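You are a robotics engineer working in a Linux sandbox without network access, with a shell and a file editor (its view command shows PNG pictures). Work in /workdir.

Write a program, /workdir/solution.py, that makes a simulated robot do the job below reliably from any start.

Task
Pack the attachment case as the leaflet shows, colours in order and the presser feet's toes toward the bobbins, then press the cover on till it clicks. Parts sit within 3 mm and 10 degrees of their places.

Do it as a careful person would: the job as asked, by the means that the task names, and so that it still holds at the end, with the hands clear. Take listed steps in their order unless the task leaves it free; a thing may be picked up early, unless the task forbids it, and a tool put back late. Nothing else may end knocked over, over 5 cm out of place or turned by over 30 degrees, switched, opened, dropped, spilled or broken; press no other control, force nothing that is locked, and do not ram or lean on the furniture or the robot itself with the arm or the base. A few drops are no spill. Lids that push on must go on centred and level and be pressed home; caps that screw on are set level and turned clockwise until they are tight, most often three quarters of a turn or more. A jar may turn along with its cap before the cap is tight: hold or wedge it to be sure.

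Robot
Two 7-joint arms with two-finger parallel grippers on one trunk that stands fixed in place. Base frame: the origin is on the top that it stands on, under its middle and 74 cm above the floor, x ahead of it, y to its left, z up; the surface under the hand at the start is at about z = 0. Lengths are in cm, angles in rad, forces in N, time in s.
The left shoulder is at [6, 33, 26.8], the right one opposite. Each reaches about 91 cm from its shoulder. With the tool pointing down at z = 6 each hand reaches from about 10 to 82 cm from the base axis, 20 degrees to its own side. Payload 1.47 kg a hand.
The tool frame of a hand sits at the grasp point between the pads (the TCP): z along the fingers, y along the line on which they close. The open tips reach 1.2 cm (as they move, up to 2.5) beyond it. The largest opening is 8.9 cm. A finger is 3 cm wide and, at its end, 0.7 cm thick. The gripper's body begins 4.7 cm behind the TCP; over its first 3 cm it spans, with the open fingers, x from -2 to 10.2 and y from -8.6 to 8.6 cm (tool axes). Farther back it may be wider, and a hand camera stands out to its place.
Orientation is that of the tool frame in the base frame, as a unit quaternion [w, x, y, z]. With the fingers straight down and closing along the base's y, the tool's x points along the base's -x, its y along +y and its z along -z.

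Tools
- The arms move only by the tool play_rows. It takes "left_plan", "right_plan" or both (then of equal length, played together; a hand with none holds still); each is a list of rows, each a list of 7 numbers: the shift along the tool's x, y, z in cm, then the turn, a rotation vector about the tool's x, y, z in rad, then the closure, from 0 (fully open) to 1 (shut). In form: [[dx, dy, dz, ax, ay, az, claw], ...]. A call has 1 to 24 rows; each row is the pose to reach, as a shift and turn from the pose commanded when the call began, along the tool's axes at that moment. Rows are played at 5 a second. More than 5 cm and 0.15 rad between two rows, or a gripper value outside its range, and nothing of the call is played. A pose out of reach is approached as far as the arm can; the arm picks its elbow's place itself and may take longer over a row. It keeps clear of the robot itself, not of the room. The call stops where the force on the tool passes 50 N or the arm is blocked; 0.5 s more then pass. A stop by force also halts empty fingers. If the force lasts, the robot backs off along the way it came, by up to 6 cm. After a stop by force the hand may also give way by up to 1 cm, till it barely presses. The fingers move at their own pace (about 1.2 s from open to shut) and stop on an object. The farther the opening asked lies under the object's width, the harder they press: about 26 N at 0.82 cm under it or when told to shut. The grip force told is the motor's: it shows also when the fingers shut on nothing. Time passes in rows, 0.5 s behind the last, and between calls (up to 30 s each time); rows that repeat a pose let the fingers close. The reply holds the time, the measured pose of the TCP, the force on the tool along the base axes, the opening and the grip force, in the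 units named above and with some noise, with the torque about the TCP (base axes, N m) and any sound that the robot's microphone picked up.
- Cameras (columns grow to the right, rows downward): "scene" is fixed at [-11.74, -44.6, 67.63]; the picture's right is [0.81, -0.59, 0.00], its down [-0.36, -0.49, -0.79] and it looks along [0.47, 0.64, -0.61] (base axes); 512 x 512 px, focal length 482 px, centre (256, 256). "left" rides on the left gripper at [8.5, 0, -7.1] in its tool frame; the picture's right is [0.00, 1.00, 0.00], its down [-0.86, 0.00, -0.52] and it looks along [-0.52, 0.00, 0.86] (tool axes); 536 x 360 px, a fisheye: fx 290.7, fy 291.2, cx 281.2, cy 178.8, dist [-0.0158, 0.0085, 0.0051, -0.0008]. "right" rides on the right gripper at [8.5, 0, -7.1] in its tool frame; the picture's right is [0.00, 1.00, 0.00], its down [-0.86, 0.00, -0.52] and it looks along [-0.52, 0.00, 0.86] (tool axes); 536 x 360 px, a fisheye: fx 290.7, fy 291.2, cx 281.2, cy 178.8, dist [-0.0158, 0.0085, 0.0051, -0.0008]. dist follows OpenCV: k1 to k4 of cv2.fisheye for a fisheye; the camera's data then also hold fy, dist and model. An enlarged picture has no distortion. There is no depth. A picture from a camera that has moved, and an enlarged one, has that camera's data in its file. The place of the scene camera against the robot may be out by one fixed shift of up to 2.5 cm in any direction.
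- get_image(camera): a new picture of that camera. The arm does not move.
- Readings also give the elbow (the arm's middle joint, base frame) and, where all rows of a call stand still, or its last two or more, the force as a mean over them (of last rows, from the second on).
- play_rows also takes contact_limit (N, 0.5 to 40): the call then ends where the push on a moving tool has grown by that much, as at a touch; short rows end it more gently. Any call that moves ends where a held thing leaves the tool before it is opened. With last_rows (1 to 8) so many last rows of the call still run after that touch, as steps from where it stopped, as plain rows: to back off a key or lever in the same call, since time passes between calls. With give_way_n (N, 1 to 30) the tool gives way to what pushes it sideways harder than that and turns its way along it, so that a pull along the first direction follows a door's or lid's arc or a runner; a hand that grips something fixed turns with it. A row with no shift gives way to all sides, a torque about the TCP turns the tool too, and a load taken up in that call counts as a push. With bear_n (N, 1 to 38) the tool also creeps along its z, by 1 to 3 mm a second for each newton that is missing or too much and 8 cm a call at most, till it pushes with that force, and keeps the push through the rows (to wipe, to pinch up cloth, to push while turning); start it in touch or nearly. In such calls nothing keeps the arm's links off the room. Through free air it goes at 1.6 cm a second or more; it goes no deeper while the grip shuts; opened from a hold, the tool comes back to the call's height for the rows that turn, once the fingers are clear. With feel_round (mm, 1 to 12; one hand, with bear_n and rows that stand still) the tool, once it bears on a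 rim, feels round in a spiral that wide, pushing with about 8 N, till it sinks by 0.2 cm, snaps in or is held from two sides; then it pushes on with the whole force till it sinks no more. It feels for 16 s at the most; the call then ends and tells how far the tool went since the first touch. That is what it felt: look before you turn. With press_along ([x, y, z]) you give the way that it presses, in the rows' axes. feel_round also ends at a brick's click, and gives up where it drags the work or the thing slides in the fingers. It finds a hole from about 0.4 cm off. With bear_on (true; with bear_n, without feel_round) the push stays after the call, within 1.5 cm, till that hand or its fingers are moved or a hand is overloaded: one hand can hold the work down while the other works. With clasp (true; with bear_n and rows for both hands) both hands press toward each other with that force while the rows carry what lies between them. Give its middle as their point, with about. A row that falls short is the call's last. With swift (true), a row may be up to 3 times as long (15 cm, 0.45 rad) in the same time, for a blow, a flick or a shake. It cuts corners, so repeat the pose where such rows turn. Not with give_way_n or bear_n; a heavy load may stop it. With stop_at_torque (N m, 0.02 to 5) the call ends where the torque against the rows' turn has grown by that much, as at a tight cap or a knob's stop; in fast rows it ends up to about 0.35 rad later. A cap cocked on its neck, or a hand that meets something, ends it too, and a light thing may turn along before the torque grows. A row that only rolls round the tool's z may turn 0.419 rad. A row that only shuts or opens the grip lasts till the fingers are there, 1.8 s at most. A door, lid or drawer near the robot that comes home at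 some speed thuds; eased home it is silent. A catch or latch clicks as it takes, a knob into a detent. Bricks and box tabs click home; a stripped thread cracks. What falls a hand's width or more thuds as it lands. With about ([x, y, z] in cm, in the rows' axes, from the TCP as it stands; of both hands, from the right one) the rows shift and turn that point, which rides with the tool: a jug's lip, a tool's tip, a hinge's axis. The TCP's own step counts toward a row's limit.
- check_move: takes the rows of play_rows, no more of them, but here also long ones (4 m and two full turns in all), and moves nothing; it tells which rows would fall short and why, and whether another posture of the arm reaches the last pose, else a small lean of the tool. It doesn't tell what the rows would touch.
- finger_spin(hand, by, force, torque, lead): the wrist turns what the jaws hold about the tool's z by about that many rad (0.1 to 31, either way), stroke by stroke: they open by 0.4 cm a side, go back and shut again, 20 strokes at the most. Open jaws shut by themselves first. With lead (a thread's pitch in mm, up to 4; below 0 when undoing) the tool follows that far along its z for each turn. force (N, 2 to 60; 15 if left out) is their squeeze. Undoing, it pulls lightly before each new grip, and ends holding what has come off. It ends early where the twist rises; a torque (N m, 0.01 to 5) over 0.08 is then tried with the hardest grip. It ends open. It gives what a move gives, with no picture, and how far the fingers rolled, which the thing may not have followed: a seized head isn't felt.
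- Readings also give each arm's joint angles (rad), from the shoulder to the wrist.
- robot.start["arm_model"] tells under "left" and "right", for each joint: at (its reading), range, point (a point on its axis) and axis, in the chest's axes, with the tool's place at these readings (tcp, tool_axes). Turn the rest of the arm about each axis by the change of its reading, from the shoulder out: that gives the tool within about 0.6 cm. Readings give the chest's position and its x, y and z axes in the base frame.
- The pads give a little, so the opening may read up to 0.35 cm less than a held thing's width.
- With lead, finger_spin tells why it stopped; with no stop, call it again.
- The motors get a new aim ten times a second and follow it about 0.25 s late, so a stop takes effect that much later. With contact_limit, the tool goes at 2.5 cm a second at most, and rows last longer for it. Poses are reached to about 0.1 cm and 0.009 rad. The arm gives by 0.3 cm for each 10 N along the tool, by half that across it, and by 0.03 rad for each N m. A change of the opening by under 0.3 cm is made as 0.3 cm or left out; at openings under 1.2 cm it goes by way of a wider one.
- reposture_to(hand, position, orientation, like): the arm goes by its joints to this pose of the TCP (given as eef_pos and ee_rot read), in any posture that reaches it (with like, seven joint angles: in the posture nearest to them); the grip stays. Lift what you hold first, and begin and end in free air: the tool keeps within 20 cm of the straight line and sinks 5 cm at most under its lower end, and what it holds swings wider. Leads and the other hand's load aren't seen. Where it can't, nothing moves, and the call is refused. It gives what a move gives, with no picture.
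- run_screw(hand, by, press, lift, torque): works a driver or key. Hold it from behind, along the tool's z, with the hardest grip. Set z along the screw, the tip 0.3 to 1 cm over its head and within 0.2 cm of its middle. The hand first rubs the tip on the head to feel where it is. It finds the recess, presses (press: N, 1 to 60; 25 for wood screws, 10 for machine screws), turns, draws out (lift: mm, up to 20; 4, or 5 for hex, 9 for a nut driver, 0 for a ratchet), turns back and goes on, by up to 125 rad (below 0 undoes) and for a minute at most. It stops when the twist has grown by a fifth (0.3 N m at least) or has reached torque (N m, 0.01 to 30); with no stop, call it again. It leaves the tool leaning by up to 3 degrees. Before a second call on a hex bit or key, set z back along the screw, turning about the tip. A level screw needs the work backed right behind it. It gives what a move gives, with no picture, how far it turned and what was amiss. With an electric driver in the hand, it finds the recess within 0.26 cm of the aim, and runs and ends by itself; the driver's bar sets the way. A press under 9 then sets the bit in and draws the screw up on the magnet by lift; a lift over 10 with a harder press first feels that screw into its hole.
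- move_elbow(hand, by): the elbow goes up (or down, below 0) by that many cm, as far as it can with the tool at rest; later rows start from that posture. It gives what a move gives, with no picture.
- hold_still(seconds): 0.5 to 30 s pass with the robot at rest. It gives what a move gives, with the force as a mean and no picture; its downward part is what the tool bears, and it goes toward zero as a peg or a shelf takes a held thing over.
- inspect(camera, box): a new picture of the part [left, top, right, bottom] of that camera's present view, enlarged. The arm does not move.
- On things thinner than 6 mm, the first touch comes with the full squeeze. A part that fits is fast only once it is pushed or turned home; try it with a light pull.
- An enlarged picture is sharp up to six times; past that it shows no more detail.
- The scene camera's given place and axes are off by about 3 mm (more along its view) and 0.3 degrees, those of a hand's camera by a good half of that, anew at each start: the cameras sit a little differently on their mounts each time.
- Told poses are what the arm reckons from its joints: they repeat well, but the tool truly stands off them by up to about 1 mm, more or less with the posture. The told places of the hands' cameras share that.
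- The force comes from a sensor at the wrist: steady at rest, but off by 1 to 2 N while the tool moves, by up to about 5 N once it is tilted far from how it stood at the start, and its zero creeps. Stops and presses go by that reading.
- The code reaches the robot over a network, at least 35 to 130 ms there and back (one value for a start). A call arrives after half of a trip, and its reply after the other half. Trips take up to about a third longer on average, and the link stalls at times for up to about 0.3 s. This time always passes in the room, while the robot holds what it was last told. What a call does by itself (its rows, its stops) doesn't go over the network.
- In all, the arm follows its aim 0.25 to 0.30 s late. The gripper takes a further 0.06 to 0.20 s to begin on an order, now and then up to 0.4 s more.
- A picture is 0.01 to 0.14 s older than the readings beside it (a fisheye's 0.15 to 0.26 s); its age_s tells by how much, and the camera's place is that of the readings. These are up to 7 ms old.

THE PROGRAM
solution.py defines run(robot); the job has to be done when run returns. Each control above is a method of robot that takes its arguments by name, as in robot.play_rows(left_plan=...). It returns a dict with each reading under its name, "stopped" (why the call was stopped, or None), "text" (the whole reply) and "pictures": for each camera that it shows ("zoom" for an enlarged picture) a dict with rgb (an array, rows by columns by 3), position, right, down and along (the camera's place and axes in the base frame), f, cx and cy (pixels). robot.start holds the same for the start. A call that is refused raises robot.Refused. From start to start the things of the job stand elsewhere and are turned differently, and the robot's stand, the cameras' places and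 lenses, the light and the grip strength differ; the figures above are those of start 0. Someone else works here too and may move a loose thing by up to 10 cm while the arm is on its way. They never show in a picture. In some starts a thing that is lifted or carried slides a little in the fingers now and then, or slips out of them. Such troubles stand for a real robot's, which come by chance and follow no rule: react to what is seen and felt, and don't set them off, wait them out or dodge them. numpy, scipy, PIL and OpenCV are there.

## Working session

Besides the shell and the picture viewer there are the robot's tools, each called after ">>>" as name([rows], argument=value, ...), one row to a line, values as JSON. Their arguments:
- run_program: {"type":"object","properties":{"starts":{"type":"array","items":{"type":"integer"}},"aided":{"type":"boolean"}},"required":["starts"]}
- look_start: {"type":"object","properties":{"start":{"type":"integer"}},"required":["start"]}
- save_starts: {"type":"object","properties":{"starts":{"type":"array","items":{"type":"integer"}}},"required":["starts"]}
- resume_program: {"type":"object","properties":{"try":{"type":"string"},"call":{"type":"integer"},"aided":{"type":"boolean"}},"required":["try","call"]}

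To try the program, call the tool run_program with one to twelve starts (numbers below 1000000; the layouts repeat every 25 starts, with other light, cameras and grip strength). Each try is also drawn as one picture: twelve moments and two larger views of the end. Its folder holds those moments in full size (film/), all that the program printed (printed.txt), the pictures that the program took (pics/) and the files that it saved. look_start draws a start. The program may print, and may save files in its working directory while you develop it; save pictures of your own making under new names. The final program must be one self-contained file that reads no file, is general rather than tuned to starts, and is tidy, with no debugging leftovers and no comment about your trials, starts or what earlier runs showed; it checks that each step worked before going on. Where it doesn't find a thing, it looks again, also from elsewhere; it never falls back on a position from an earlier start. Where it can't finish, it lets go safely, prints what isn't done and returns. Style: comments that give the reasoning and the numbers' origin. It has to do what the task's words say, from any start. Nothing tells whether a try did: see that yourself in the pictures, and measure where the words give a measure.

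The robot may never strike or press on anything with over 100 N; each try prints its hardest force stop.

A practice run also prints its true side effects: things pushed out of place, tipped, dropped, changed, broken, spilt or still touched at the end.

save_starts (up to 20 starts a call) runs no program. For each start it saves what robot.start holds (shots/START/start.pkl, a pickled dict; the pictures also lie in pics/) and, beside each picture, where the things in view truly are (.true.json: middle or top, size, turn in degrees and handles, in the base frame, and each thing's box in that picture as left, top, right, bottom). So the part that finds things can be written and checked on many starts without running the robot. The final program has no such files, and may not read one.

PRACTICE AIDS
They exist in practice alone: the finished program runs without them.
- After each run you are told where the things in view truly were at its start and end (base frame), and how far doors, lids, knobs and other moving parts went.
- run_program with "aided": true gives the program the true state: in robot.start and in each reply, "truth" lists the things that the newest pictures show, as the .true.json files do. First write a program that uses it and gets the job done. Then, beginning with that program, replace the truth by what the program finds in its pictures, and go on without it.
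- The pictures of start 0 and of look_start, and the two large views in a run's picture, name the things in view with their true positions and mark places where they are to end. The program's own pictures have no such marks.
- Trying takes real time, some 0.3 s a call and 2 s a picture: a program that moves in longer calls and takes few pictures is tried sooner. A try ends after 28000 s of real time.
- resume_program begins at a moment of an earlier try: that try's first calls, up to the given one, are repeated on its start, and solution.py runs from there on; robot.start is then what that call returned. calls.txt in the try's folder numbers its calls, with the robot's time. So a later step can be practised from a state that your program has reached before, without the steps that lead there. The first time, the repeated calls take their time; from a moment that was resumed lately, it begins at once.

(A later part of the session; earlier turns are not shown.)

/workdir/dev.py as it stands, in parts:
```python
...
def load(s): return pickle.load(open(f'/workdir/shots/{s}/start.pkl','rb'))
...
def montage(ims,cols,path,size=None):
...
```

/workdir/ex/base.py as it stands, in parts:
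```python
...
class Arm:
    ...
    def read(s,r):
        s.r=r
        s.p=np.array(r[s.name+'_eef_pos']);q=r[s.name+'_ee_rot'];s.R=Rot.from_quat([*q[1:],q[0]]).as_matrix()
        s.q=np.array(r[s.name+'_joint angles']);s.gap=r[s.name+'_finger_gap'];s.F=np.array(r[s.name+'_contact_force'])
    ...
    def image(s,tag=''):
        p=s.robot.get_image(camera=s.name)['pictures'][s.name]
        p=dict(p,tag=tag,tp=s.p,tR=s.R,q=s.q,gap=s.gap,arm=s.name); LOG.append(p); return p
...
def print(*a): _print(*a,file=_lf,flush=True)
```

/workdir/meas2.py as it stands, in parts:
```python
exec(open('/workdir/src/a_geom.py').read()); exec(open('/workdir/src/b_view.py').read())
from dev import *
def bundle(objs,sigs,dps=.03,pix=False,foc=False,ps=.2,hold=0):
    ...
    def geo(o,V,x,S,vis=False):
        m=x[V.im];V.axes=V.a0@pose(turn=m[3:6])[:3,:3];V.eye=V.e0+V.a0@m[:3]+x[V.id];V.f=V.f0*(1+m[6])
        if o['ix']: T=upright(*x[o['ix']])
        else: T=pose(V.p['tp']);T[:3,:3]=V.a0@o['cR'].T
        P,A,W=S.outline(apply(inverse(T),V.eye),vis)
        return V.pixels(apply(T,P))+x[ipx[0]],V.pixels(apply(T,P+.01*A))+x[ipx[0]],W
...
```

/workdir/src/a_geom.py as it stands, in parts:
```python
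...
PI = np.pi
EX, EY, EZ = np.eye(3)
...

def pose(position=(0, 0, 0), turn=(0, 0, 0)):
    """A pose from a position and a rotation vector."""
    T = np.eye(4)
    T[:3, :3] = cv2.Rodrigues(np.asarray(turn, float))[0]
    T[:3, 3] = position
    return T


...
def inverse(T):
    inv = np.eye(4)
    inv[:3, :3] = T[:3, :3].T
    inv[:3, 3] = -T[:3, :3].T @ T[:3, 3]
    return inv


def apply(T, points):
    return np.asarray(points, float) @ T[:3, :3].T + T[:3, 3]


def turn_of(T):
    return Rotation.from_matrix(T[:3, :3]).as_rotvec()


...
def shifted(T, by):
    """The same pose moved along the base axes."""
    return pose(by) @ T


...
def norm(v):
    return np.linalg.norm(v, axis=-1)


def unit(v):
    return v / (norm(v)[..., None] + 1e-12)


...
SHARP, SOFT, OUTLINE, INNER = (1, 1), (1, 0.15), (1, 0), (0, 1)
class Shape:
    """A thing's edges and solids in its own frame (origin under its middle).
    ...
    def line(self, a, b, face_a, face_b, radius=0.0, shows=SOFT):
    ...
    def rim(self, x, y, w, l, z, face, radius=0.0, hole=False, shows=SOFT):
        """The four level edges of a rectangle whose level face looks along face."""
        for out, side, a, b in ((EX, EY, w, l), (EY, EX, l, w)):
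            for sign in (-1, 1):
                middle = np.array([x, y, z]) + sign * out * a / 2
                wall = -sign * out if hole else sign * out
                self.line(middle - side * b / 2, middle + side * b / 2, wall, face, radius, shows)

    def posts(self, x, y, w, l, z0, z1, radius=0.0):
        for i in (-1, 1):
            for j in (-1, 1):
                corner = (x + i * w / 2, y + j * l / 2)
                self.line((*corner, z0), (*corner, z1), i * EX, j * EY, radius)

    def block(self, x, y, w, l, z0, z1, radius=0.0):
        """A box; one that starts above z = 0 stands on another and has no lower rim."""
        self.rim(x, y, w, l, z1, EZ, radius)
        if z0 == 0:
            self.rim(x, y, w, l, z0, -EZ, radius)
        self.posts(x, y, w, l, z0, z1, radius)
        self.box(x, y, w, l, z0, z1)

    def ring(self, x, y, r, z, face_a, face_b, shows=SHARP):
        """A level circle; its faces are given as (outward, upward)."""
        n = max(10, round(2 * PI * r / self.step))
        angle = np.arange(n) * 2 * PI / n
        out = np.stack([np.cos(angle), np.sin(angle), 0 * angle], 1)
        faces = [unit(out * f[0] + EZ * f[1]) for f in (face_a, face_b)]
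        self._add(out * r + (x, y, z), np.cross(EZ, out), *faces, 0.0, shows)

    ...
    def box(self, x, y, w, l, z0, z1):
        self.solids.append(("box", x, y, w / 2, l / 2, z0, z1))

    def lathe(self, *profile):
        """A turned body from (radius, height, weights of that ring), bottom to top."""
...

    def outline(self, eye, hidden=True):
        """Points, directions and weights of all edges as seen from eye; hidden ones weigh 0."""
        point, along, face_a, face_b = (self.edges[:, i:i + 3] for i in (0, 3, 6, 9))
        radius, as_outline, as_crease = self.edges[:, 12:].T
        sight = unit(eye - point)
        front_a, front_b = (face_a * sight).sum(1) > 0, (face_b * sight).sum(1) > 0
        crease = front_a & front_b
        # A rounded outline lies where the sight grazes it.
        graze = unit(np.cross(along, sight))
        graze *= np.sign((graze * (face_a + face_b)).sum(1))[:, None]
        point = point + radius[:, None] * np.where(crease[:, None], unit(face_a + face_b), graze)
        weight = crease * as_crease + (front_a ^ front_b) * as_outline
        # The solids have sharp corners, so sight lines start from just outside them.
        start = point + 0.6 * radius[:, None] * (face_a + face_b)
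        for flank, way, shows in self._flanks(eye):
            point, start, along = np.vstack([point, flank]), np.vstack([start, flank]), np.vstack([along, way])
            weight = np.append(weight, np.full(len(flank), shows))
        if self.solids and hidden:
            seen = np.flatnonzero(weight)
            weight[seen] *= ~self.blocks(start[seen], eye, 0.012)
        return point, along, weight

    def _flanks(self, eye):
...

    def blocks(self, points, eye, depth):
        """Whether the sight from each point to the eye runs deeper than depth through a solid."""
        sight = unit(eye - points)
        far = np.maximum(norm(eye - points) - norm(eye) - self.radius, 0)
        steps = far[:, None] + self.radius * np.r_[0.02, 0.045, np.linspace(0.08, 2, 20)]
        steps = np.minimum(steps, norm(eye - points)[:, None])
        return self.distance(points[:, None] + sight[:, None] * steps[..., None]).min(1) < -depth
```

```bash
cd /workdir; python - <<'E'
s=open('src/a_geom.py').read()
i=s.index("    def blocks(self")
s=s[:i]+'''    def blocks(self, points, eye, depth):
        """Whether the sight from each point to the eye runs deeper than depth through a solid."""
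        ray = eye - points + 1e-9
        hit = np.zeros(len(points), bool)
        for kind, x, y, a, b, z0, z1 in self.solids:
            half = np.array([*((a, b) if kind == "box" else [max(a, b)] * 2), (z1 - z0) / 2]) - depth
            ends = (np.array([-half, half])[:, None] + (x, y, (z0 + z1) / 2) - points) / ray
            enter, leave = np.maximum(ends.min(0).max(1), 0), np.minimum(ends.max(0).min(1), 1)
            through = enter < leave
            if kind == "cone":
                p = points[:, None] + ray[:, None] * np.linspace(enter, leave, 9).T[..., None]
                radius = a + (b - a) * (p[..., 2] - z0) / (z1 - z0)
                through &= (np.hypot(p[..., 0] - x, p[..., 1] - y) < radius - depth).any(1)
            hit |= through
        return hit
'''
s=s.replace("def outline(self, eye, hidden=True):","def outline(self, eye):").replace("""        if self.solids and hidden:
            seen = np.flatnonzero(weight)
            weight[seen] *= ~self.blocks(start[seen], eye, 0.012)
        return point, along, weight
""","""        return point, along, weight * ~self.blocks(start, eye, 0.012)
""")
open('src/a_geom.py','w').write(s)
s=open('meas2.py').read()
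s=s.replace("S.outline(apply(inverse(T),V.eye),vis)","S.outline(apply(inverse(T),V.eye))").replace(",False)",")")
open('meas2.py','w').write(s)
E
cat > src/b_view.py <<'E'


# ----------------------------------------------------------------------------
# Pictures, and fitting a shape's edges to them
# ----------------------------------------------------------------------------

def camera_pose(picture):
    """The told pose of a picture's camera: x right, y down, z along the view."""
    T = pose(picture["position"])
    axes = np.array([picture["right"], picture["down"], picture["along"]], float).T
    T[:3, :3] = Rotation.from_matrix(axes).as_matrix()
    return T


class View:
    """A picture, its camera's pose, and the (shape, pose) pairs known to stand in the way."""

    def __init__(self, picture, camera, screens=()):
        self.data = picture
        self.image = picture["rgb"].astype(np.float32)
        self.camera = camera
        self.screens = list(screens)
        self._lines = {}

    @property
    def eye(self):
        return self.camera[:3, 3]

    def pixels(self, points):
        """Array coordinates (column, row) of points; the told centre counts from a pixel's corner."""
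        c = (np.asarray(points, float) - self.eye) @ self.camera[:3, :3]
        if self.data.get("model") == "fisheye":
            r = np.hypot(c[..., 0], c[..., 1]) + 1e-9
            angle = np.minimum(np.arctan2(r, c[..., 2]), 1.5)
            scale = angle * np.polyval([*self.data["dist"][::-1], 1], angle ** 2) / r
        else:
            scale = 1 / np.maximum(c[..., 2], 1e-3)
        focal = (self.data["f"], self.data.get("fy", self.data["f"]))
        return c[..., :2] * scale[..., None] * focal + (self.data["cx"] - 0.5, self.data["cy"] - 0.5)

    def inside(self, uv, border=0):
        rows, columns = self.image.shape[:2]
        return ((uv >= border) & (uv <= (columns - 1 - border, rows - 1 - border))).all(-1)

    def sample(self, uv):
        uv = uv.astype(np.float32)
        return cv2.remap(self.image, uv[..., 0], uv[..., 1], cv2.INTER_LINEAR,
                         borderMode=cv2.BORDER_REPLICATE)

    def scale_at(self, point):
        """Pixels per cm at a point."""
        return self.data["f"] / norm(point - self.eye)

    def sees(self, points):
        """Which points are in the picture and, with 0.3 mm to spare, behind none of the screens."""
        seen = self.inside(self.pixels(points), 4)
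        for shape, T in self.screens:
            back = inverse(T)
            seen &= ~shape.blocks(apply(back, points), apply(back, self.eye), -0.03)
        return seen

    def edges_of(self, shape, T):
        """A posed shape's visible edges: points, pixels, normals in the picture, weights."""
        point, along, weight = shape.outline(apply(inverse(T), self.eye))
        point, along, weight = apply(T, point[weight > 0]), along[weight > 0] @ T[:3, :3].T, weight[weight > 0]
        seen = self.sees(point)
        point, along, uv = point[seen], along[seen], self.pixels(point[seen])
        run = self.pixels(point + 0.01 * along) - uv
        # An edge that is seen end-on is short in the picture, and counts as little.
        length = np.minimum(norm(run) / (0.01 * self.scale_at(point)), 1)
        return point, uv, unit(run)[:, ::-1] * (1, -1), weight[seen] * length

    def nearest_edges(self, uv, normal, reach):
        """Offset (px) along each normal to the likeliest edge, and its strength from 0 to 1."""
        t = np.arange(-int(2.5 * reach + 4), int(2.5 * reach + 4) + 1)
        lines = uv[:, None] + normal[:, None] * t[:, None]
        along = (normal[:, ::-1] * (-1, 1))[:, None]
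        # Three parallel lines, 2 px apart, average the grain out.
        profile = sum(self.sample(lines + k * along) for k in (-2, 0, 2)) / 3
        slope = norm(gaussian_filter1d(profile, 1.0, axis=1, order=1))
        peak = (slope[:, 1:-1] >= slope[:, :-2]) & (slope[:, 1:-1] > slope[:, 2:])
        merit = peak * (edge_strength(slope) * slope ** 0.3)[:, 1:-1] * np.exp(-t[1:-1] ** 2 / (2 * reach ** 2))
        row, i = np.arange(len(uv)), merit.argmax(1) + 1
        left, top, right = slope[row, i - 1], slope[row, i], slope[row, i + 1]
        offset = t[i] + np.clip(0.5 * (left - right) / np.minimum(left - 2 * top + right, -1e-6), -1, 1)
        return offset, edge_strength(top) * (merit.max(1) > 0)

    def line_field(self, blur):
        """Per pixel, the nearby edges' strength times exp(2i * their normal's angle).

        Doubling the angle makes light-to-dark equal dark-to-light (bare metal shows
        both), and lets clutter of all directions cancel.
        """
        blur = round(max(blur, 1.0), 1)
        if blur not in self._lines:
            smooth = cv2.GaussianBlur(self.image, (0, 0), 1.0)
            gx, gy = (cv2.Sobel(smooth, cv2.CV_32F, i, 1 - i, scale=1 / 8) for i in (1, 0))
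            doubled = ((gx + 1j * gy) ** 2).sum(2)
            slope = np.sqrt(abs(doubled))
            crest = slope / (cv2.dilate(slope, np.ones((3, 3))) + 1e-6)
            field = doubled / (abs(doubled) + 1e-6) * edge_strength(slope) * crest ** 4
            real, imag = (cv2.GaussianBlur(part.astype(np.float32), (0, 0), blur) for part in (field.real, field.imag))
            self._lines[blur] = (real + 1j * imag) * blur
        return self._lines[blur]


def edge_strength(slope):
    """Grain makes slopes of about 1 grey level a pixel, true edges 4 and more."""
    return slope ** 2 / (slope ** 2 + 3.0 ** 2)


def support(shape, T, view):
    """The share of a posed shape's visible edges that the picture bears out."""
    point, uv, normal, weight = view.edges_of(shape, T)
    if weight.sum() < 5:
        return 0.0
    # The shapes are true to about 0.15 mm, the edge finder to a pixel.
    slack = np.hypot(1.0, 0.015 * view.scale_at(T[:3, 3]))
    offset, strength = view.nearest_edges(uv, normal, slack)
    return (weight * strength * np.exp(-(offset / slack) ** 2 / 2)).sum() / weight.sum()


def fit(shape, start, view, spread, reach, frame=None):
    """The pose near start at which the shape's edges lie on the picture's.

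    spread: how far (cm, rad) it may be off along and about the axes of frame.
    reach: how far (cm) edges are sought at first; this narrows to a pixel or two.
    """
    frame = start if frame is None else frame
    local, scale = inverse(frame) @ start, view.scale_at(start[:3, 3])
    x, stiffness = np.zeros(6), 1 / np.array(spread, float) ** 2
    last = np.hypot(1.0, 0.012 * scale)
    for pixels in [*np.geomspace(max(reach * scale, last), last, 7), last]:
        point, uv, normal, weight = view.edges_of(shape, frame @ pose(x[:3], x[3:]) @ local)
        if len(point) < 6:
            break
        offset, strength = view.nearest_edges(uv, normal, pixels)
        # Neighbouring samples err together, so each counts as no better than the reach.
        weight = weight * strength / (1 + (offset / (0.6 * pixels)) ** 2) / pixels ** 2
        axes = frame[:3, :3].T
        lever = point - apply(frame, x[:3])
        moves = [*axes, *(np.cross(axis, lever) for axis in axes)]
        J = np.stack([((view.pixels(point + 1e-4 * m) - uv) * normal).sum(1) / 1e-4 for m in moves], 1)
        x += np.linalg.solve(J.T @ (weight[:, None] * J) + np.diag(stiffness), J.T @ (weight * offset) - stiffness * x)
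    return frame @ pose(x[:3], x[3:]) @ local


def scan(shape, poses, view, span, step, directions=(EX, EY)):
    """Each pose slid by up to span along the directions to where it suits the picture best.

    Returns (score, pose) pairs, the best first. Over such short slides the
    outline keeps its look, so it is only shifted in the picture.
    """
    field = view.line_field(0.7 * step * view.scale_at(poses[0][:3, 3]))
    steps = np.arange(-round(span / step), round(span / step) + 1) * step
    slides = np.stack(np.meshgrid(*[steps] * len(directions)), -1).reshape(-1, len(directions)) @ directions
    found = []
    for T in poses:
        point, uv, normal, weight = view.edges_of(shape, T)
        if weight.sum() < 5:
            continue
        middle = point.mean(0)
        at = np.rint(uv + (view.pixels(middle + slides) - view.pixels(middle))[:, None]).astype(int)
        lines = field[np.clip(at[..., 1], 0, field.shape[0] - 1), np.clip(at[..., 0], 0, field.shape[1] - 1)]
        score = (lines @ (weight * (normal[:, 0] - 1j * normal[:, 1]) ** 2)).real / weight.sum()
        found.append((score.max(), shifted(T, slides[score.argmax()])))
    return sorted(found, key=lambda pair: -pair[0])
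E
cat > src/c_things.py <<'E'


# ----------------------------------------------------------------------------
# The things of the job. All sizes are measured from enlarged hand-camera views.
# ----------------------------------------------------------------------------

FOAM_TOP, POCKET_FLOOR, PEG_TOP, BASE_TOP = 1.57, 1.22, 2.5, 1.0
POCKET_PLAY = 0.06  # between a part and each wall of its pocket


def bobbin_shape():
    shape = Shape(0.1)
    shape.lathe((1.043, 0, SHARP), (1.043, 0.9, SHARP))
    for z, face in ((0, -1), (0.9, 1)):
        shape.ring(0, 0, 0.31, z, (-1, 0), (0, face))
    return shape


def foot_shape(width, length):
    """A sole with a needle slot in its toe (toward -y) and a forked shank near its heel."""
    shape = Shape(0.1)
    y, slot, fork = length / 2 - 0.85, 0.105, 0.175
    shape.block(0, 0, width, length, 0, 0.4, 0.09)
    shape.rim(0, y, 0.8, 1.0, 2.4, EZ, 0.055)
    shape.posts(0, y, 0.8, 1.0, 0.4, 2.4, 0.055)
    shape.box(0, y, 0.8, 1.0, 0.4, 1.5)
    shape.rim(0, y, 0.8, 2 * fork, 1.5, EZ, shows=SHARP)
    for side in (-1, 1):
        shape.box(0, y + side * (0.5 + fork) / 2, 0.8, 0.5 - fork, 1.5, 2.4)
        shape.line((-0.4, y + side * fork, 2.4), (0.4, y + side * fork, 2.4), -side * EY, EZ, shows=SHARP)
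        for other in (-1, 1):
            prong = (0.4 * other, y + side * fork)
            shape.line((*prong, 1.5), (*prong, 2.4), -side * EY, other * EX, shows=SHARP)
            z = 0.2 + 0.2 * other
            shape.line((side * slot, -length / 2, z), (side * slot, -0.21, z), -side * EX, other * EZ, shows=SHARP)
    return shape


def bobbin_case_shape():
    shape = Shape(0.1)
    shape.lathe((1.15, 0.1, SHARP), (1.15, 1.06, OUTLINE), (0.95, 1.36, SHARP))
    shape.block(0, 0, 1.8, 0.5, 1.36, 1.48, 0.04)
    return shape


def pack_shape():
    shape = Shape(0.12)
    shape.block(0, 0, 4.8, 2.2, 0, 1.5, 0.07)
    return shape


def oil_shape():
    shape = Shape(0.12)
    shape.lathe((1.3, 0.1, SHARP), (1.3, 2.4, SHARP), (0.65, 3.0, INNER), (0.65, 3.6, OUTLINE), (0.2, 4.2, SHARP))
    return shape


def guide_shape():
    shape = Shape(0.1)
    shape.block(0, 0, 1.9, 3.4, 0, 0.57, 0.09)
    shape.block(0, 0, 1.2, 2.6, 0.57, 1.6, 0.11)
    return shape


def cover_shape():
    """Of the clear shell only the top's rim shows well, and it hides nothing."""
    shape = Shape(0.5)
    shape.rim(0, 0, 20.16, 13.85, 5.2, EZ, shows=SHARP)
    shape.step = 0.15
    shape.block(0, 0, 6.9, 1.58, 5.2, 7.0, 0.29)
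    shape.rim(0, 0, 6.9, 1.58, 5.22, -EZ, 0.29)
    return shape


def case_shape(parts):
    """The case with the edges of those seats that are still empty."""
    shape = Shape(0.5)
    shape.block(0, 0, 21, 14.6, 0, BASE_TOP, 0.12)
    shape.rim(0, 0, 19.6, 13.2, FOAM_TOP, EZ, shows=OUTLINE)
    shape.step = 0.25
    for part in parts:
        x, y, z = part.seat[:3, 3]
        # A pale floor shows against the dark foam: up to the near rim, and to the foot of the far wall.
        if part.packed:
            continue
        if z == FOAM_TOP:
            shape.ring(x, y, 0.157, PEG_TOP, (1, 1), (0, 1))
        elif part.shape.solids[0][0] == "cone":
            radius = part.shape.solids[0][3] + POCKET_PLAY
            shape.ring(x, y, radius, FOAM_TOP, (-1, 0), (0, 1), OUTLINE)
            shape.ring(x, y, radius, POCKET_FLOOR, (-1, 0), (0, 1), INNER)
        else:
            size = 2 * (np.array(part.shape.solids[0][3:5]) + POCKET_PLAY)
            shape.rim(x, y, *size, FOAM_TOP, EZ, hole=True, shows=OUTLINE)
            shape.rim(x, y, *size, POCKET_FLOOR, EZ, hole=True, shows=INNER)
    return shape


class Part:
    """A thing to be put on the case.

    seat: its pose in the case's frame (x to the robot's right, y away from it).
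    alike: the turn about z after which it looks the same; 0 if it is round.
    holds: (direction the jaws close in, width there), 'None' being any direction.
    pinch: the point between the fingertips, in its own frame.
    """

    def __init__(self, name, shape, seat, alike, holds, pinch, hue=None):
        self.name, self.shape, self.seat = name, shape, pose(seat)
        self.alike, self.holds, self.pinch, self.hue = alike, holds, np.array(pinch, float), hue
        self.body = shape
        self.T = None
        self.packed = False

    @property
    def middle(self):
        return np.array([0, 0, self.shape.solids[-1][6] / 2])


def job_parts():
    """The parts in the leaflet's order, with the seats that it shows for them."""
    parts = []
    for i, (colour, hue) in enumerate((("red", 0), ("yellow", 50), ("green", 140), ("blue", 220))):
        parts.append(Part(colour + " bobbin", bobbin_shape(), (-7.5 + 3.6 * i, -4.5, FOAM_TOP), 0,
                          [(None, 2.1)], (0, 0, 0.2), hue))
    for name, x, size, hue in (("zip", -7.7, (1.1, 3.6), None), ("gliding", -4.1, (1.6, 3.0), None),
                               ("hemming", -0.5, (2.2, 2.5), 42)):
        parts.append(Part(name + " foot", foot_shape(*size), (x, -0.2, POCKET_FLOOR), 2 * PI,
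                          [(PI / 2, 1.0)], (0, size[1] / 2 - 0.85, 0.9), hue))
    for y in (-4.3, -0.3):
        parts.append(Part("bobbin case", bobbin_case_shape(), (7.4, y, POCKET_FLOOR), PI,
                          [(None, 2.3)], (0, 0, 0.5)))
    for colour, x, hue in (("orange", -6.4, 25), ("purple", -0.2, 280)):
        parts.append(Part(colour + " needle pack", pack_shape(), (x, 4.4, POCKET_FLOOR), PI,
                          [(PI / 2, 2.2)], (0, 0, 0.55), hue))
    parts.append(Part("oil bottle", oil_shape(), (7.0, 4.0, POCKET_FLOOR), 0, [(None, 2.6)], (0, 0, 0.7), 50))
    parts.append(Part("seam guide", guide_shape(), (3.4, -0.2, POCKET_FLOOR), PI,
                      [(0, 1.2), (PI / 2, 2.6)], (0, 0, 0.75)))
    return parts


def job_cover():
    cover = Part("cover", cover_shape(), (0, 0, BASE_TOP), PI, [(PI / 2, 1.6)], (0, 0, 5.4), 220)
    cover.body = Shape(1)
    cover.body.box(0, 0, 20.4, 14, 0, 5.2)
    cover.body.box(0, 0, 6.9, 1.6, 5.2, 7.0)
    return cover


def tip_reach(gap):
    """How far the fingertips reach beyond the TCP: they swing on 5.5 cm links, 1.24 when open."""
    return 1.24 + np.sqrt(5.5 ** 2 - (gap / 2 - 0.9) ** 2) - 4.204


def gripper_shape(gap):
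    """Fingertips, fingers, knuckles, body and camera in the tool frame."""
    shape, tip = Shape(1), tip_reach(gap)
    for side in (-1, 1):
        for width, thick, z0, z1 in ((3, 0.75, tip - 1.25, tip), (3, 1.4, tip - 4, tip - 1.25), (3.4, 4.2, -4.7, tip - 4)):
            shape.box(0, side * (gap + thick) / 2, width, thick, z0, z1)
    shape.box(0, 0, 7, 10.4, -12, -4.7)
    return shape
E
cat > lib.py <<'E'
import glob
for f in sorted(glob.glob('/workdir/src/[a-y]_*.py')): exec(compile(open(f).read(),f,'exec'))
from dev import load,truth,montage,pickle,json
def mkview(p,fix=np.eye(4)):
    V=View(p,camera_pose(p)@fix)
    if 'tp' in p:
        T=pose(p['tp']);T[:3,:3]=p['tR'];V.tool=T;V.screens=[(gripper_shape(p.get('gap',8.9)),T)]
    return V
def draw(V,items,gain=1.4):
    im=np.clip(V.image*gain,0,255).astype(np.uint8).copy()
    for S,T in items:
        P,uv,n,w=V.edges_of(S,T)
        if not len(P): continue
        sl=np.hypot(1.0,0.015*V.scale_at(T[:3,3]));o,st=V.nearest_edges(uv,n,sl);g=st*np.exp(-(o/sl)**2/2)
        for (u,v),a,b in zip(uv,g,w): cv2.circle(im,(int(u*16+.5),int(v*16+.5)),20 if b>.3 else 10,(255,0,0) if a<.3 else (0,255,255),-1,cv2.LINE_AA,4)
    return im
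E
cat > t_hand.py <<'E'
from lib import *
import time
o=pickle.load(open('runs/010_start0/z.pkl','rb'))
P={p.name:p for p in job_parts()};P['needle pack']=P['purple needle pack'];P['plastic bobbin']=P['yellow bobbin']
fix=pose((0.0375,0.0892,0.3660),(0.0023,-0.0054,-0.0007))
ims=[];H={}
rel={'needle pack':0,'hemming foot':np.pi,'zip foot':np.pi/2,'gliding foot':0,'seam guide':np.pi/2}
for p in o:
    n,k=p['tag'].rsplit(' ',1) if ' ' in p['tag'] else (0,0)
    if k not in('grip','high','low','low2','down'):continue
    if k in('low2','down') and n in('needle pack','plastic bobbin'):continue
    V=mkview(p,fix);part=P[n];t0=time.time()
    tz={'seam guide':.65,'bobbin case':.55}.get(n,part.pinch[2])
    if k=='grip':
        c=[]
        for a in np.arange(4)*np.pi/2:
            G=pose((0,0,tip_reach(p['gap'])))@pose(turn=(0,np.pi,0))@pose(turn=(0,0,a))@pose(-np.array([*part.pinch[:2],tz]))
            T=fit(part.shape,V.tool@G,V,[.2,.1,.03,.003,.003,.01],.1,V.tool@pose((0,0,2)));c.append((support(part.shape,T,V),a,inverse(V.tool)@T,G))
        H[n]=max(c,key=lambda x:x[0])[3]
    G=H[n];out=[]
    for sp in ([.2,.1,.001,.001,.001,.005],[.3,.1,.3,.01,.1,.01]):
        fr=V.tool@pose((0,0,2.5))
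        T=scan(part.shape,[V.tool@G],V,.6,.04,V.tool[:3,:1].T)[0][1]
        T=fit(part.shape,T,V,sp,.06,fr);D=inverse(fr)@T@inverse(G)@inverse(V.tool)@fr
        out.append(f'{np.round(D[:3,3],3)} {np.round(turn_of(D),3)} s={support(part.shape,T,V):.2f}')
    print(n,k,*out,round(time.time()-t0,2),sep=' | ')
    if k in('grip','high','down'):ims.append(draw(V,[(part.shape,T)]))
montage(ims,6,'v/a.png',(330,330))
E
python t_hand.py
```

```text
needle pack | grip | [-0.029  0.071 -0.   ] [-0.    -0.001 -0.001] s=0.42 | [ 0.033  0.06  -0.084] [-0.004  0.007  0.   ] s=0.49 | 0.11
needle pack | high | [-0.118 -0.013  0.   ] [-0.     0.     0.002] s=0.85 | [-0.083 -0.017 -0.046] [0.002 0.013 0.003] s=0.90 | 0.04
needle pack | low | [-0.127  0.009  0.   ] [0.    0.    0.002] s=0.87 | [-0.113  0.006 -0.02 ] [0.002 0.008 0.003] s=0.89 | 0.04
plastic bobbin | grip | [0.106 0.123 0.   ] [-0.  0.  0.] s=0.79 | [0.054 0.123 0.057] [-0.    -0.004  0.   ] s=0.83 | 0.09
plastic bobbin | high | [0.103 0.115 0.   ] [-0.  0.  0.] s=0.83 | [0.065 0.116 0.041] [-0.004 -0.004  0.   ] s=0.85 | 0.04
plastic bobbin | low | [0.1   0.105 0.   ] [-0. -0.  0.] s=0.85 | [0.086 0.105 0.014] [-0.001 -0.003  0.   ] s=0.85 | 0.04
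hemming foot | grip | [-0.133 -0.007 -0.   ] [0. 0. 0.] s=0.43 | [-0.006  0.01  -0.167] [-0.004 -0.051 -0.001] s=0.43 | 0.1
hemming foot | high | [ 0.16  -0.009  0.   ] [ 0. -0.  0.] s=0.46 | [ 0.4    0.019 -0.323] [-0.007 -0.093 -0.002] s=0.51 | 0.05
hemming foot | low | [-0.056 -0.014  0.   ] [-0.    -0.     0.002] s=0.41 | [ 0.199  0.02  -0.346] [-0.011 -0.041 -0.002] s=0.51 | 0.05
hemming foot | down | [0.206 0.011 0.   ] [-0.    -0.     0.002] s=0.36 | [ 0.298  0.027 -0.122] [-0.013 -0.081 -0.002] s=0.43 | 0.05
zip foot | grip | [ 0.016 -0.053  0.   ] [ 0.    -0.     0.001] s=0.38 | [-0.002 -0.06   0.   ] [ 0.008 -0.018  0.002] s=0.42 | 0.1
zip foot | high | [-0.158  0.032 -0.   ] [-0.     0.     0.001] s=0.28 | [-0.109  0.028 -0.068] [-0.     0.024  0.003] s=0.31 | 0.05
zip foot | low | [ 0.665 -0.03  -0.   ] [0.    0.    0.003] s=0.30 | [ 0.744 -0.032 -0.098] [ 0.005 -0.004  0.005] s=0.32 | 0.05
zip foot | down | [ 0.612 -0.01   0.   ] [ 0.    -0.     0.003] s=0.26 | [ 0.608 -0.012 -0.025] [ 0.004 -0.03   0.011] s=0.28 | 0.05
gliding foot | grip | [-0.406  0.005 -0.   ] [ 0.    -0.    -0.001] s=0.40 | [-0.272  0.009 -0.163] [ 0.001 -0.033  0.003] s=0.42 | 0.1
gliding foot | high | [-0.51  -0.033  0.   ] [ 0.     0.    -0.002] s=0.44 | [-0.378 -0.04  -0.157] [ 0.01  -0.034 -0.004] s=0.52 | 0.04
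gliding foot | low | [-0.47  -0.035 -0.   ] [ 0. -0.  0.] s=0.42 | [-0.279 -0.023 -0.246] [ 0.004 -0.013 -0.004] s=0.48 | 0.05
gliding foot | down | [-0.37 -0.05 -0.  ] [ 0.    -0.     0.001] s=0.38 | [-0.417 -0.055  0.017] [ 0.004 -0.043 -0.001] s=0.49 | 0.04
bobbin case | grip | [-0.03   0.019 -0.   ] [ 0.  0. -0.] s=0.27 | [ 0.023  0.022 -0.042] [ 0.002  0.016 -0.001] s=0.28 | 0.11
bobbin case | high | [-0.136  0.002  0.   ] [-0.    -0.     0.003] s=0.90 | [-0.157  0.003  0.023] [-0.001 -0.003  0.006] s=0.91 | 0.05
bobbin case | low | [-0.097 -0.003  0.   ] [-0.    -0.     0.003] s=0.89 | [-0.138 -0.003  0.046] [-0.    -0.004  0.006] s=0.91 | 0.05
bobbin case | down | [-0.099 -0.027  0.   ] [ 0.    -0.     0.004] s=0.88 | [-0.127 -0.027  0.025] [-0.    -0.01   0.007] s=0.90 | 0.05
seam guide | grip | [-0.163  0.064  0.   ] [0.    0.    0.002] s=0.81 | [-0.265  0.052  0.122] [ 0.004 -0.037  0.003] s=0.90 | 0.08
seam guide | high | [-0.574 -0.     0.   ] [-0.  0.  0.] s=0.56 | [-0.651 -0.     0.109] [-0.     0.003  0.   ] s=0.63 | 0.04
seam guide | low | [-0.116  0.054  0.   ] [-0.     0.     0.003] s=0.55 | [-0.115  0.052  0.   ] [-0.     0.004  0.007] s=0.56 | 0.04
seam guide | down | [-0.601 -0.    -0.   ] [-0. -0.  0.] s=0.54 | [-0.586 -0.001 -0.026] [-0.001 -0.007  0.001] s=0.55 | 0.04
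oil bottle | grip | [ 0.077  0.008 -0.   ] [-0.  0.  0.] s=0.26 | [0.07  0.012 0.034] [ 0.003  0.024 -0.   ] s=0.27 | 0.13
oil bottle | high | [ 0.048  0.112 -0.   ] [-0.     0.001  0.   ] s=0.80 | [0.055 0.115 0.002] [-0.001  0.006  0.   ] s=0.82 | 0.06
oil bottle | low | [ 0.104 -0.    -0.   ] [ 0.  0. -0.] s=0.25 | [0.118 0.012 0.028] [-0.003  0.024  0.   ] s=0.26 | 0.06
oil bottle | down | [-0.095  0.034  0.   ] [-0. -0. -0.] s=0.24 | [-0.144  0.041  0.076] [-0.003  0.016 -0.   ] s=0.27 | 0.06
```

View /workdir/v/a.png

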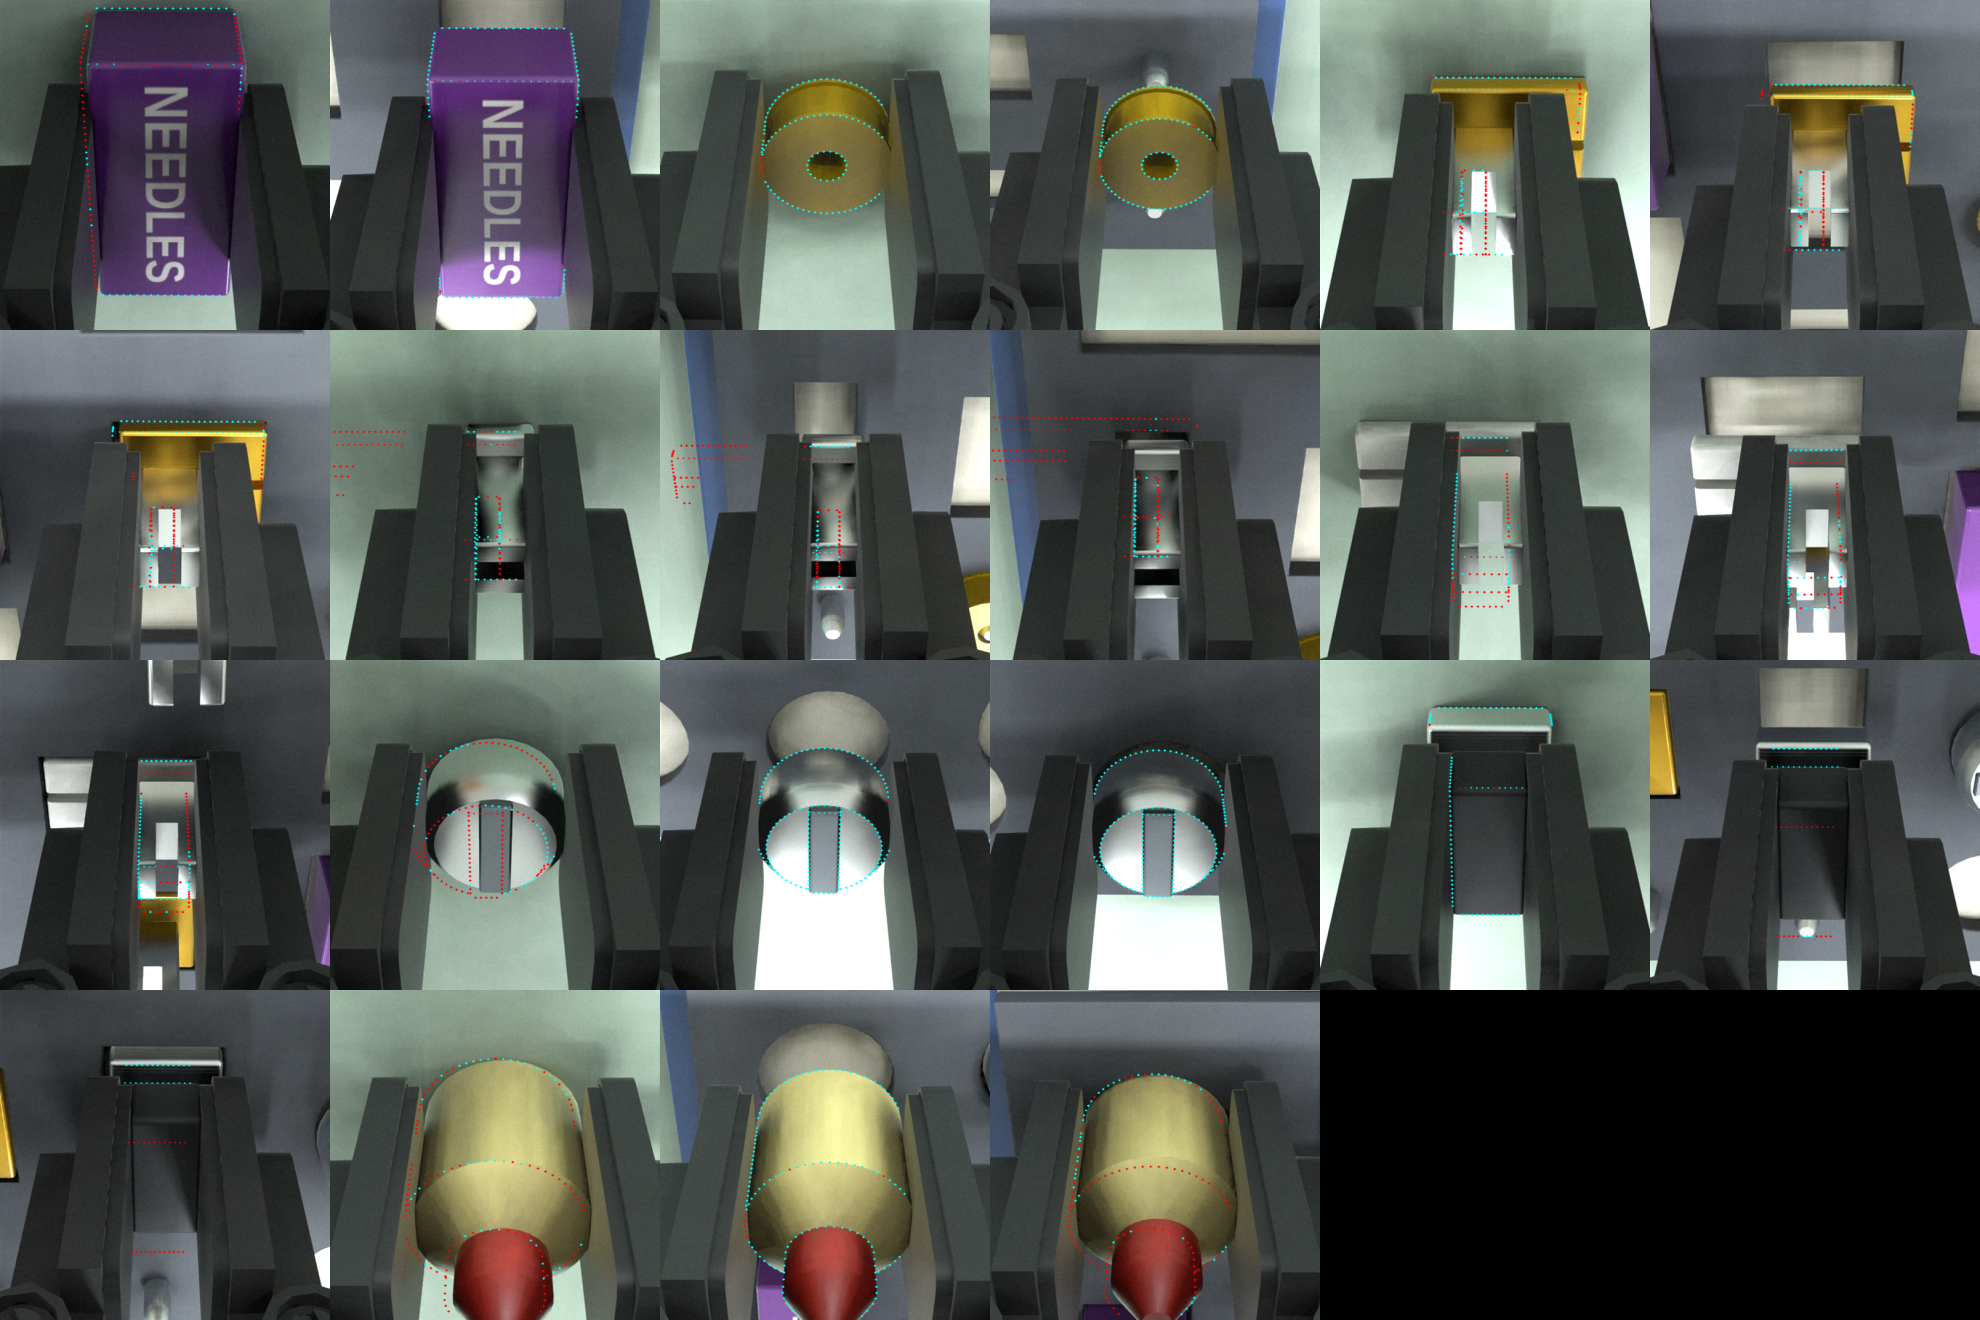

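```bash
cd /workdir; cat > t_fing.py <<'E'
from lib import *
o=pickle.load(open('runs/010_start0/z.pkl','rb'))
fix=pose((0.0375,0.0892,0.3660),(0.0023,-0.0054,-0.0007))
ims=[]
for p in o:
    if p['tag'].split()[-1] not in('grip','high','low','down') or p['tag'].split()[0] not in('bobbin','oil','plastic','gliding'):continue
    V=mkview(p,fix)
    y,z=np.meshgrid(np.arange(-2.5,2.5,.0105),np.arange(3.2,.2,-.0105))
    im=V.sample(V.pixels(apply(V.tool,np.stack([y*0+1.5,y,z],-1))));im=(255*(im/255)**.55).astype(np.uint8)
    for yy in (-p['gap']/2,p['gap']/2): cv2.line(im,(int((yy+2.5)/.0105),0),(int((yy+2.5)/.0105),300),(255,0,0))
    zz=int((3.2-tip_reach(p['gap']))/.0105);cv2.line(im,(0,zz),(500,zz),(255,0,0))
    cv2.putText(im,p['tag'],(5,20),0,.6,(255,255,0),2);ims.append(im)
    print(p['tag'],np.round((inverse(V.tool)@camera_pose(p))[:3,3],3),np.round(turn_of(inverse(V.tool)@camera_pose(p)),4),p['box'],p['f'],p['cx'],p['cy'])
montage(ims,4,'v/a.png')
E
python t_fing.py
```

```text
plastic bobbin grip [ 8.58   0.068 -7.064] [-0.4267 -0.4258  1.528 ] [222, 178, 342, 298] 1201.7 264.0 3.6
plastic bobbin high [ 8.59   0.034 -7.09 ] [-0.4282 -0.4234  1.5289] [216, 173, 346, 302] 1101.6 268.8 25.3
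plastic bobbin low [ 8.6    0.059 -7.1  ] [-0.4255 -0.4263  1.5281] [217, 172, 346, 300] 1112.9 266.5 29.6
plastic bobbin down [ 8.58   0.06  -7.114] [-0.4255 -0.4248  1.5268] [220, 163, 343, 286] 1186.2 266.4 67.4
gliding foot grip [ 8.514  0.097 -7.096] [-0.4255 -0.4263  1.5277] [223, 171, 339, 288] 1253.6 268.9 33.7
gliding foot high [ 8.44  -0.03  -7.102] [-0.4261 -0.4275  1.5276] [220, 164, 344, 288] 1174.5 264.3 62.5
gliding foot low [ 8.46  -0.046 -7.09 ] [-0.4269 -0.4252  1.5275] [221, 164, 344, 288] 1182.6 262.2 61.0
gliding foot down [ 8.41  -0.066 -7.09 ] [-0.4262 -0.4249  1.5271] [219, 169, 345, 295] 1146.2 264.2 40.6
bobbin case grip [ 8.561  0.098 -7.082] [-0.4263 -0.4239  1.5268] [223, 174, 342, 292] 1218.9 261.8 23.4
bobbin case high [ 8.401 -0.043 -7.126] [-0.4251 -0.4264  1.5269] [220, 168, 346, 294] 1147.3 259.8 44.8
bobbin case low [ 8.441 -0.04  -7.084] [-0.4264 -0.4287  1.5267] [219, 168, 345, 294] 1147.3 264.4 44.8
bobbin case down [ 8.421 -0.071 -7.106] [-0.4254 -0.4265  1.5274] [219, 167, 344, 293] 1156.2 266.5 47.7
oil bottle grip [ 8.59   0.06  -7.084] [-0.4271 -0.4252  1.5269] [221, 173, 339, 290] 1232.9 273.6 28.1
oil bottle high [ 8.58   0.054 -7.112] [-0.426  -0.4238  1.5293] [218, 167, 344, 293] 1149.5 268.6 49.0
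oil bottle low [ 8.57   0.078 -7.086] [-0.4267 -0.4252  1.5284] [220, 165, 346, 291] 1151.7 259.7 56.9
oil bottle down [ 8.62   0.068 -7.086] [-0.4271 -0.4251  1.5285] [218, 168, 346, 296] 1126.6 264.2 43.9
```

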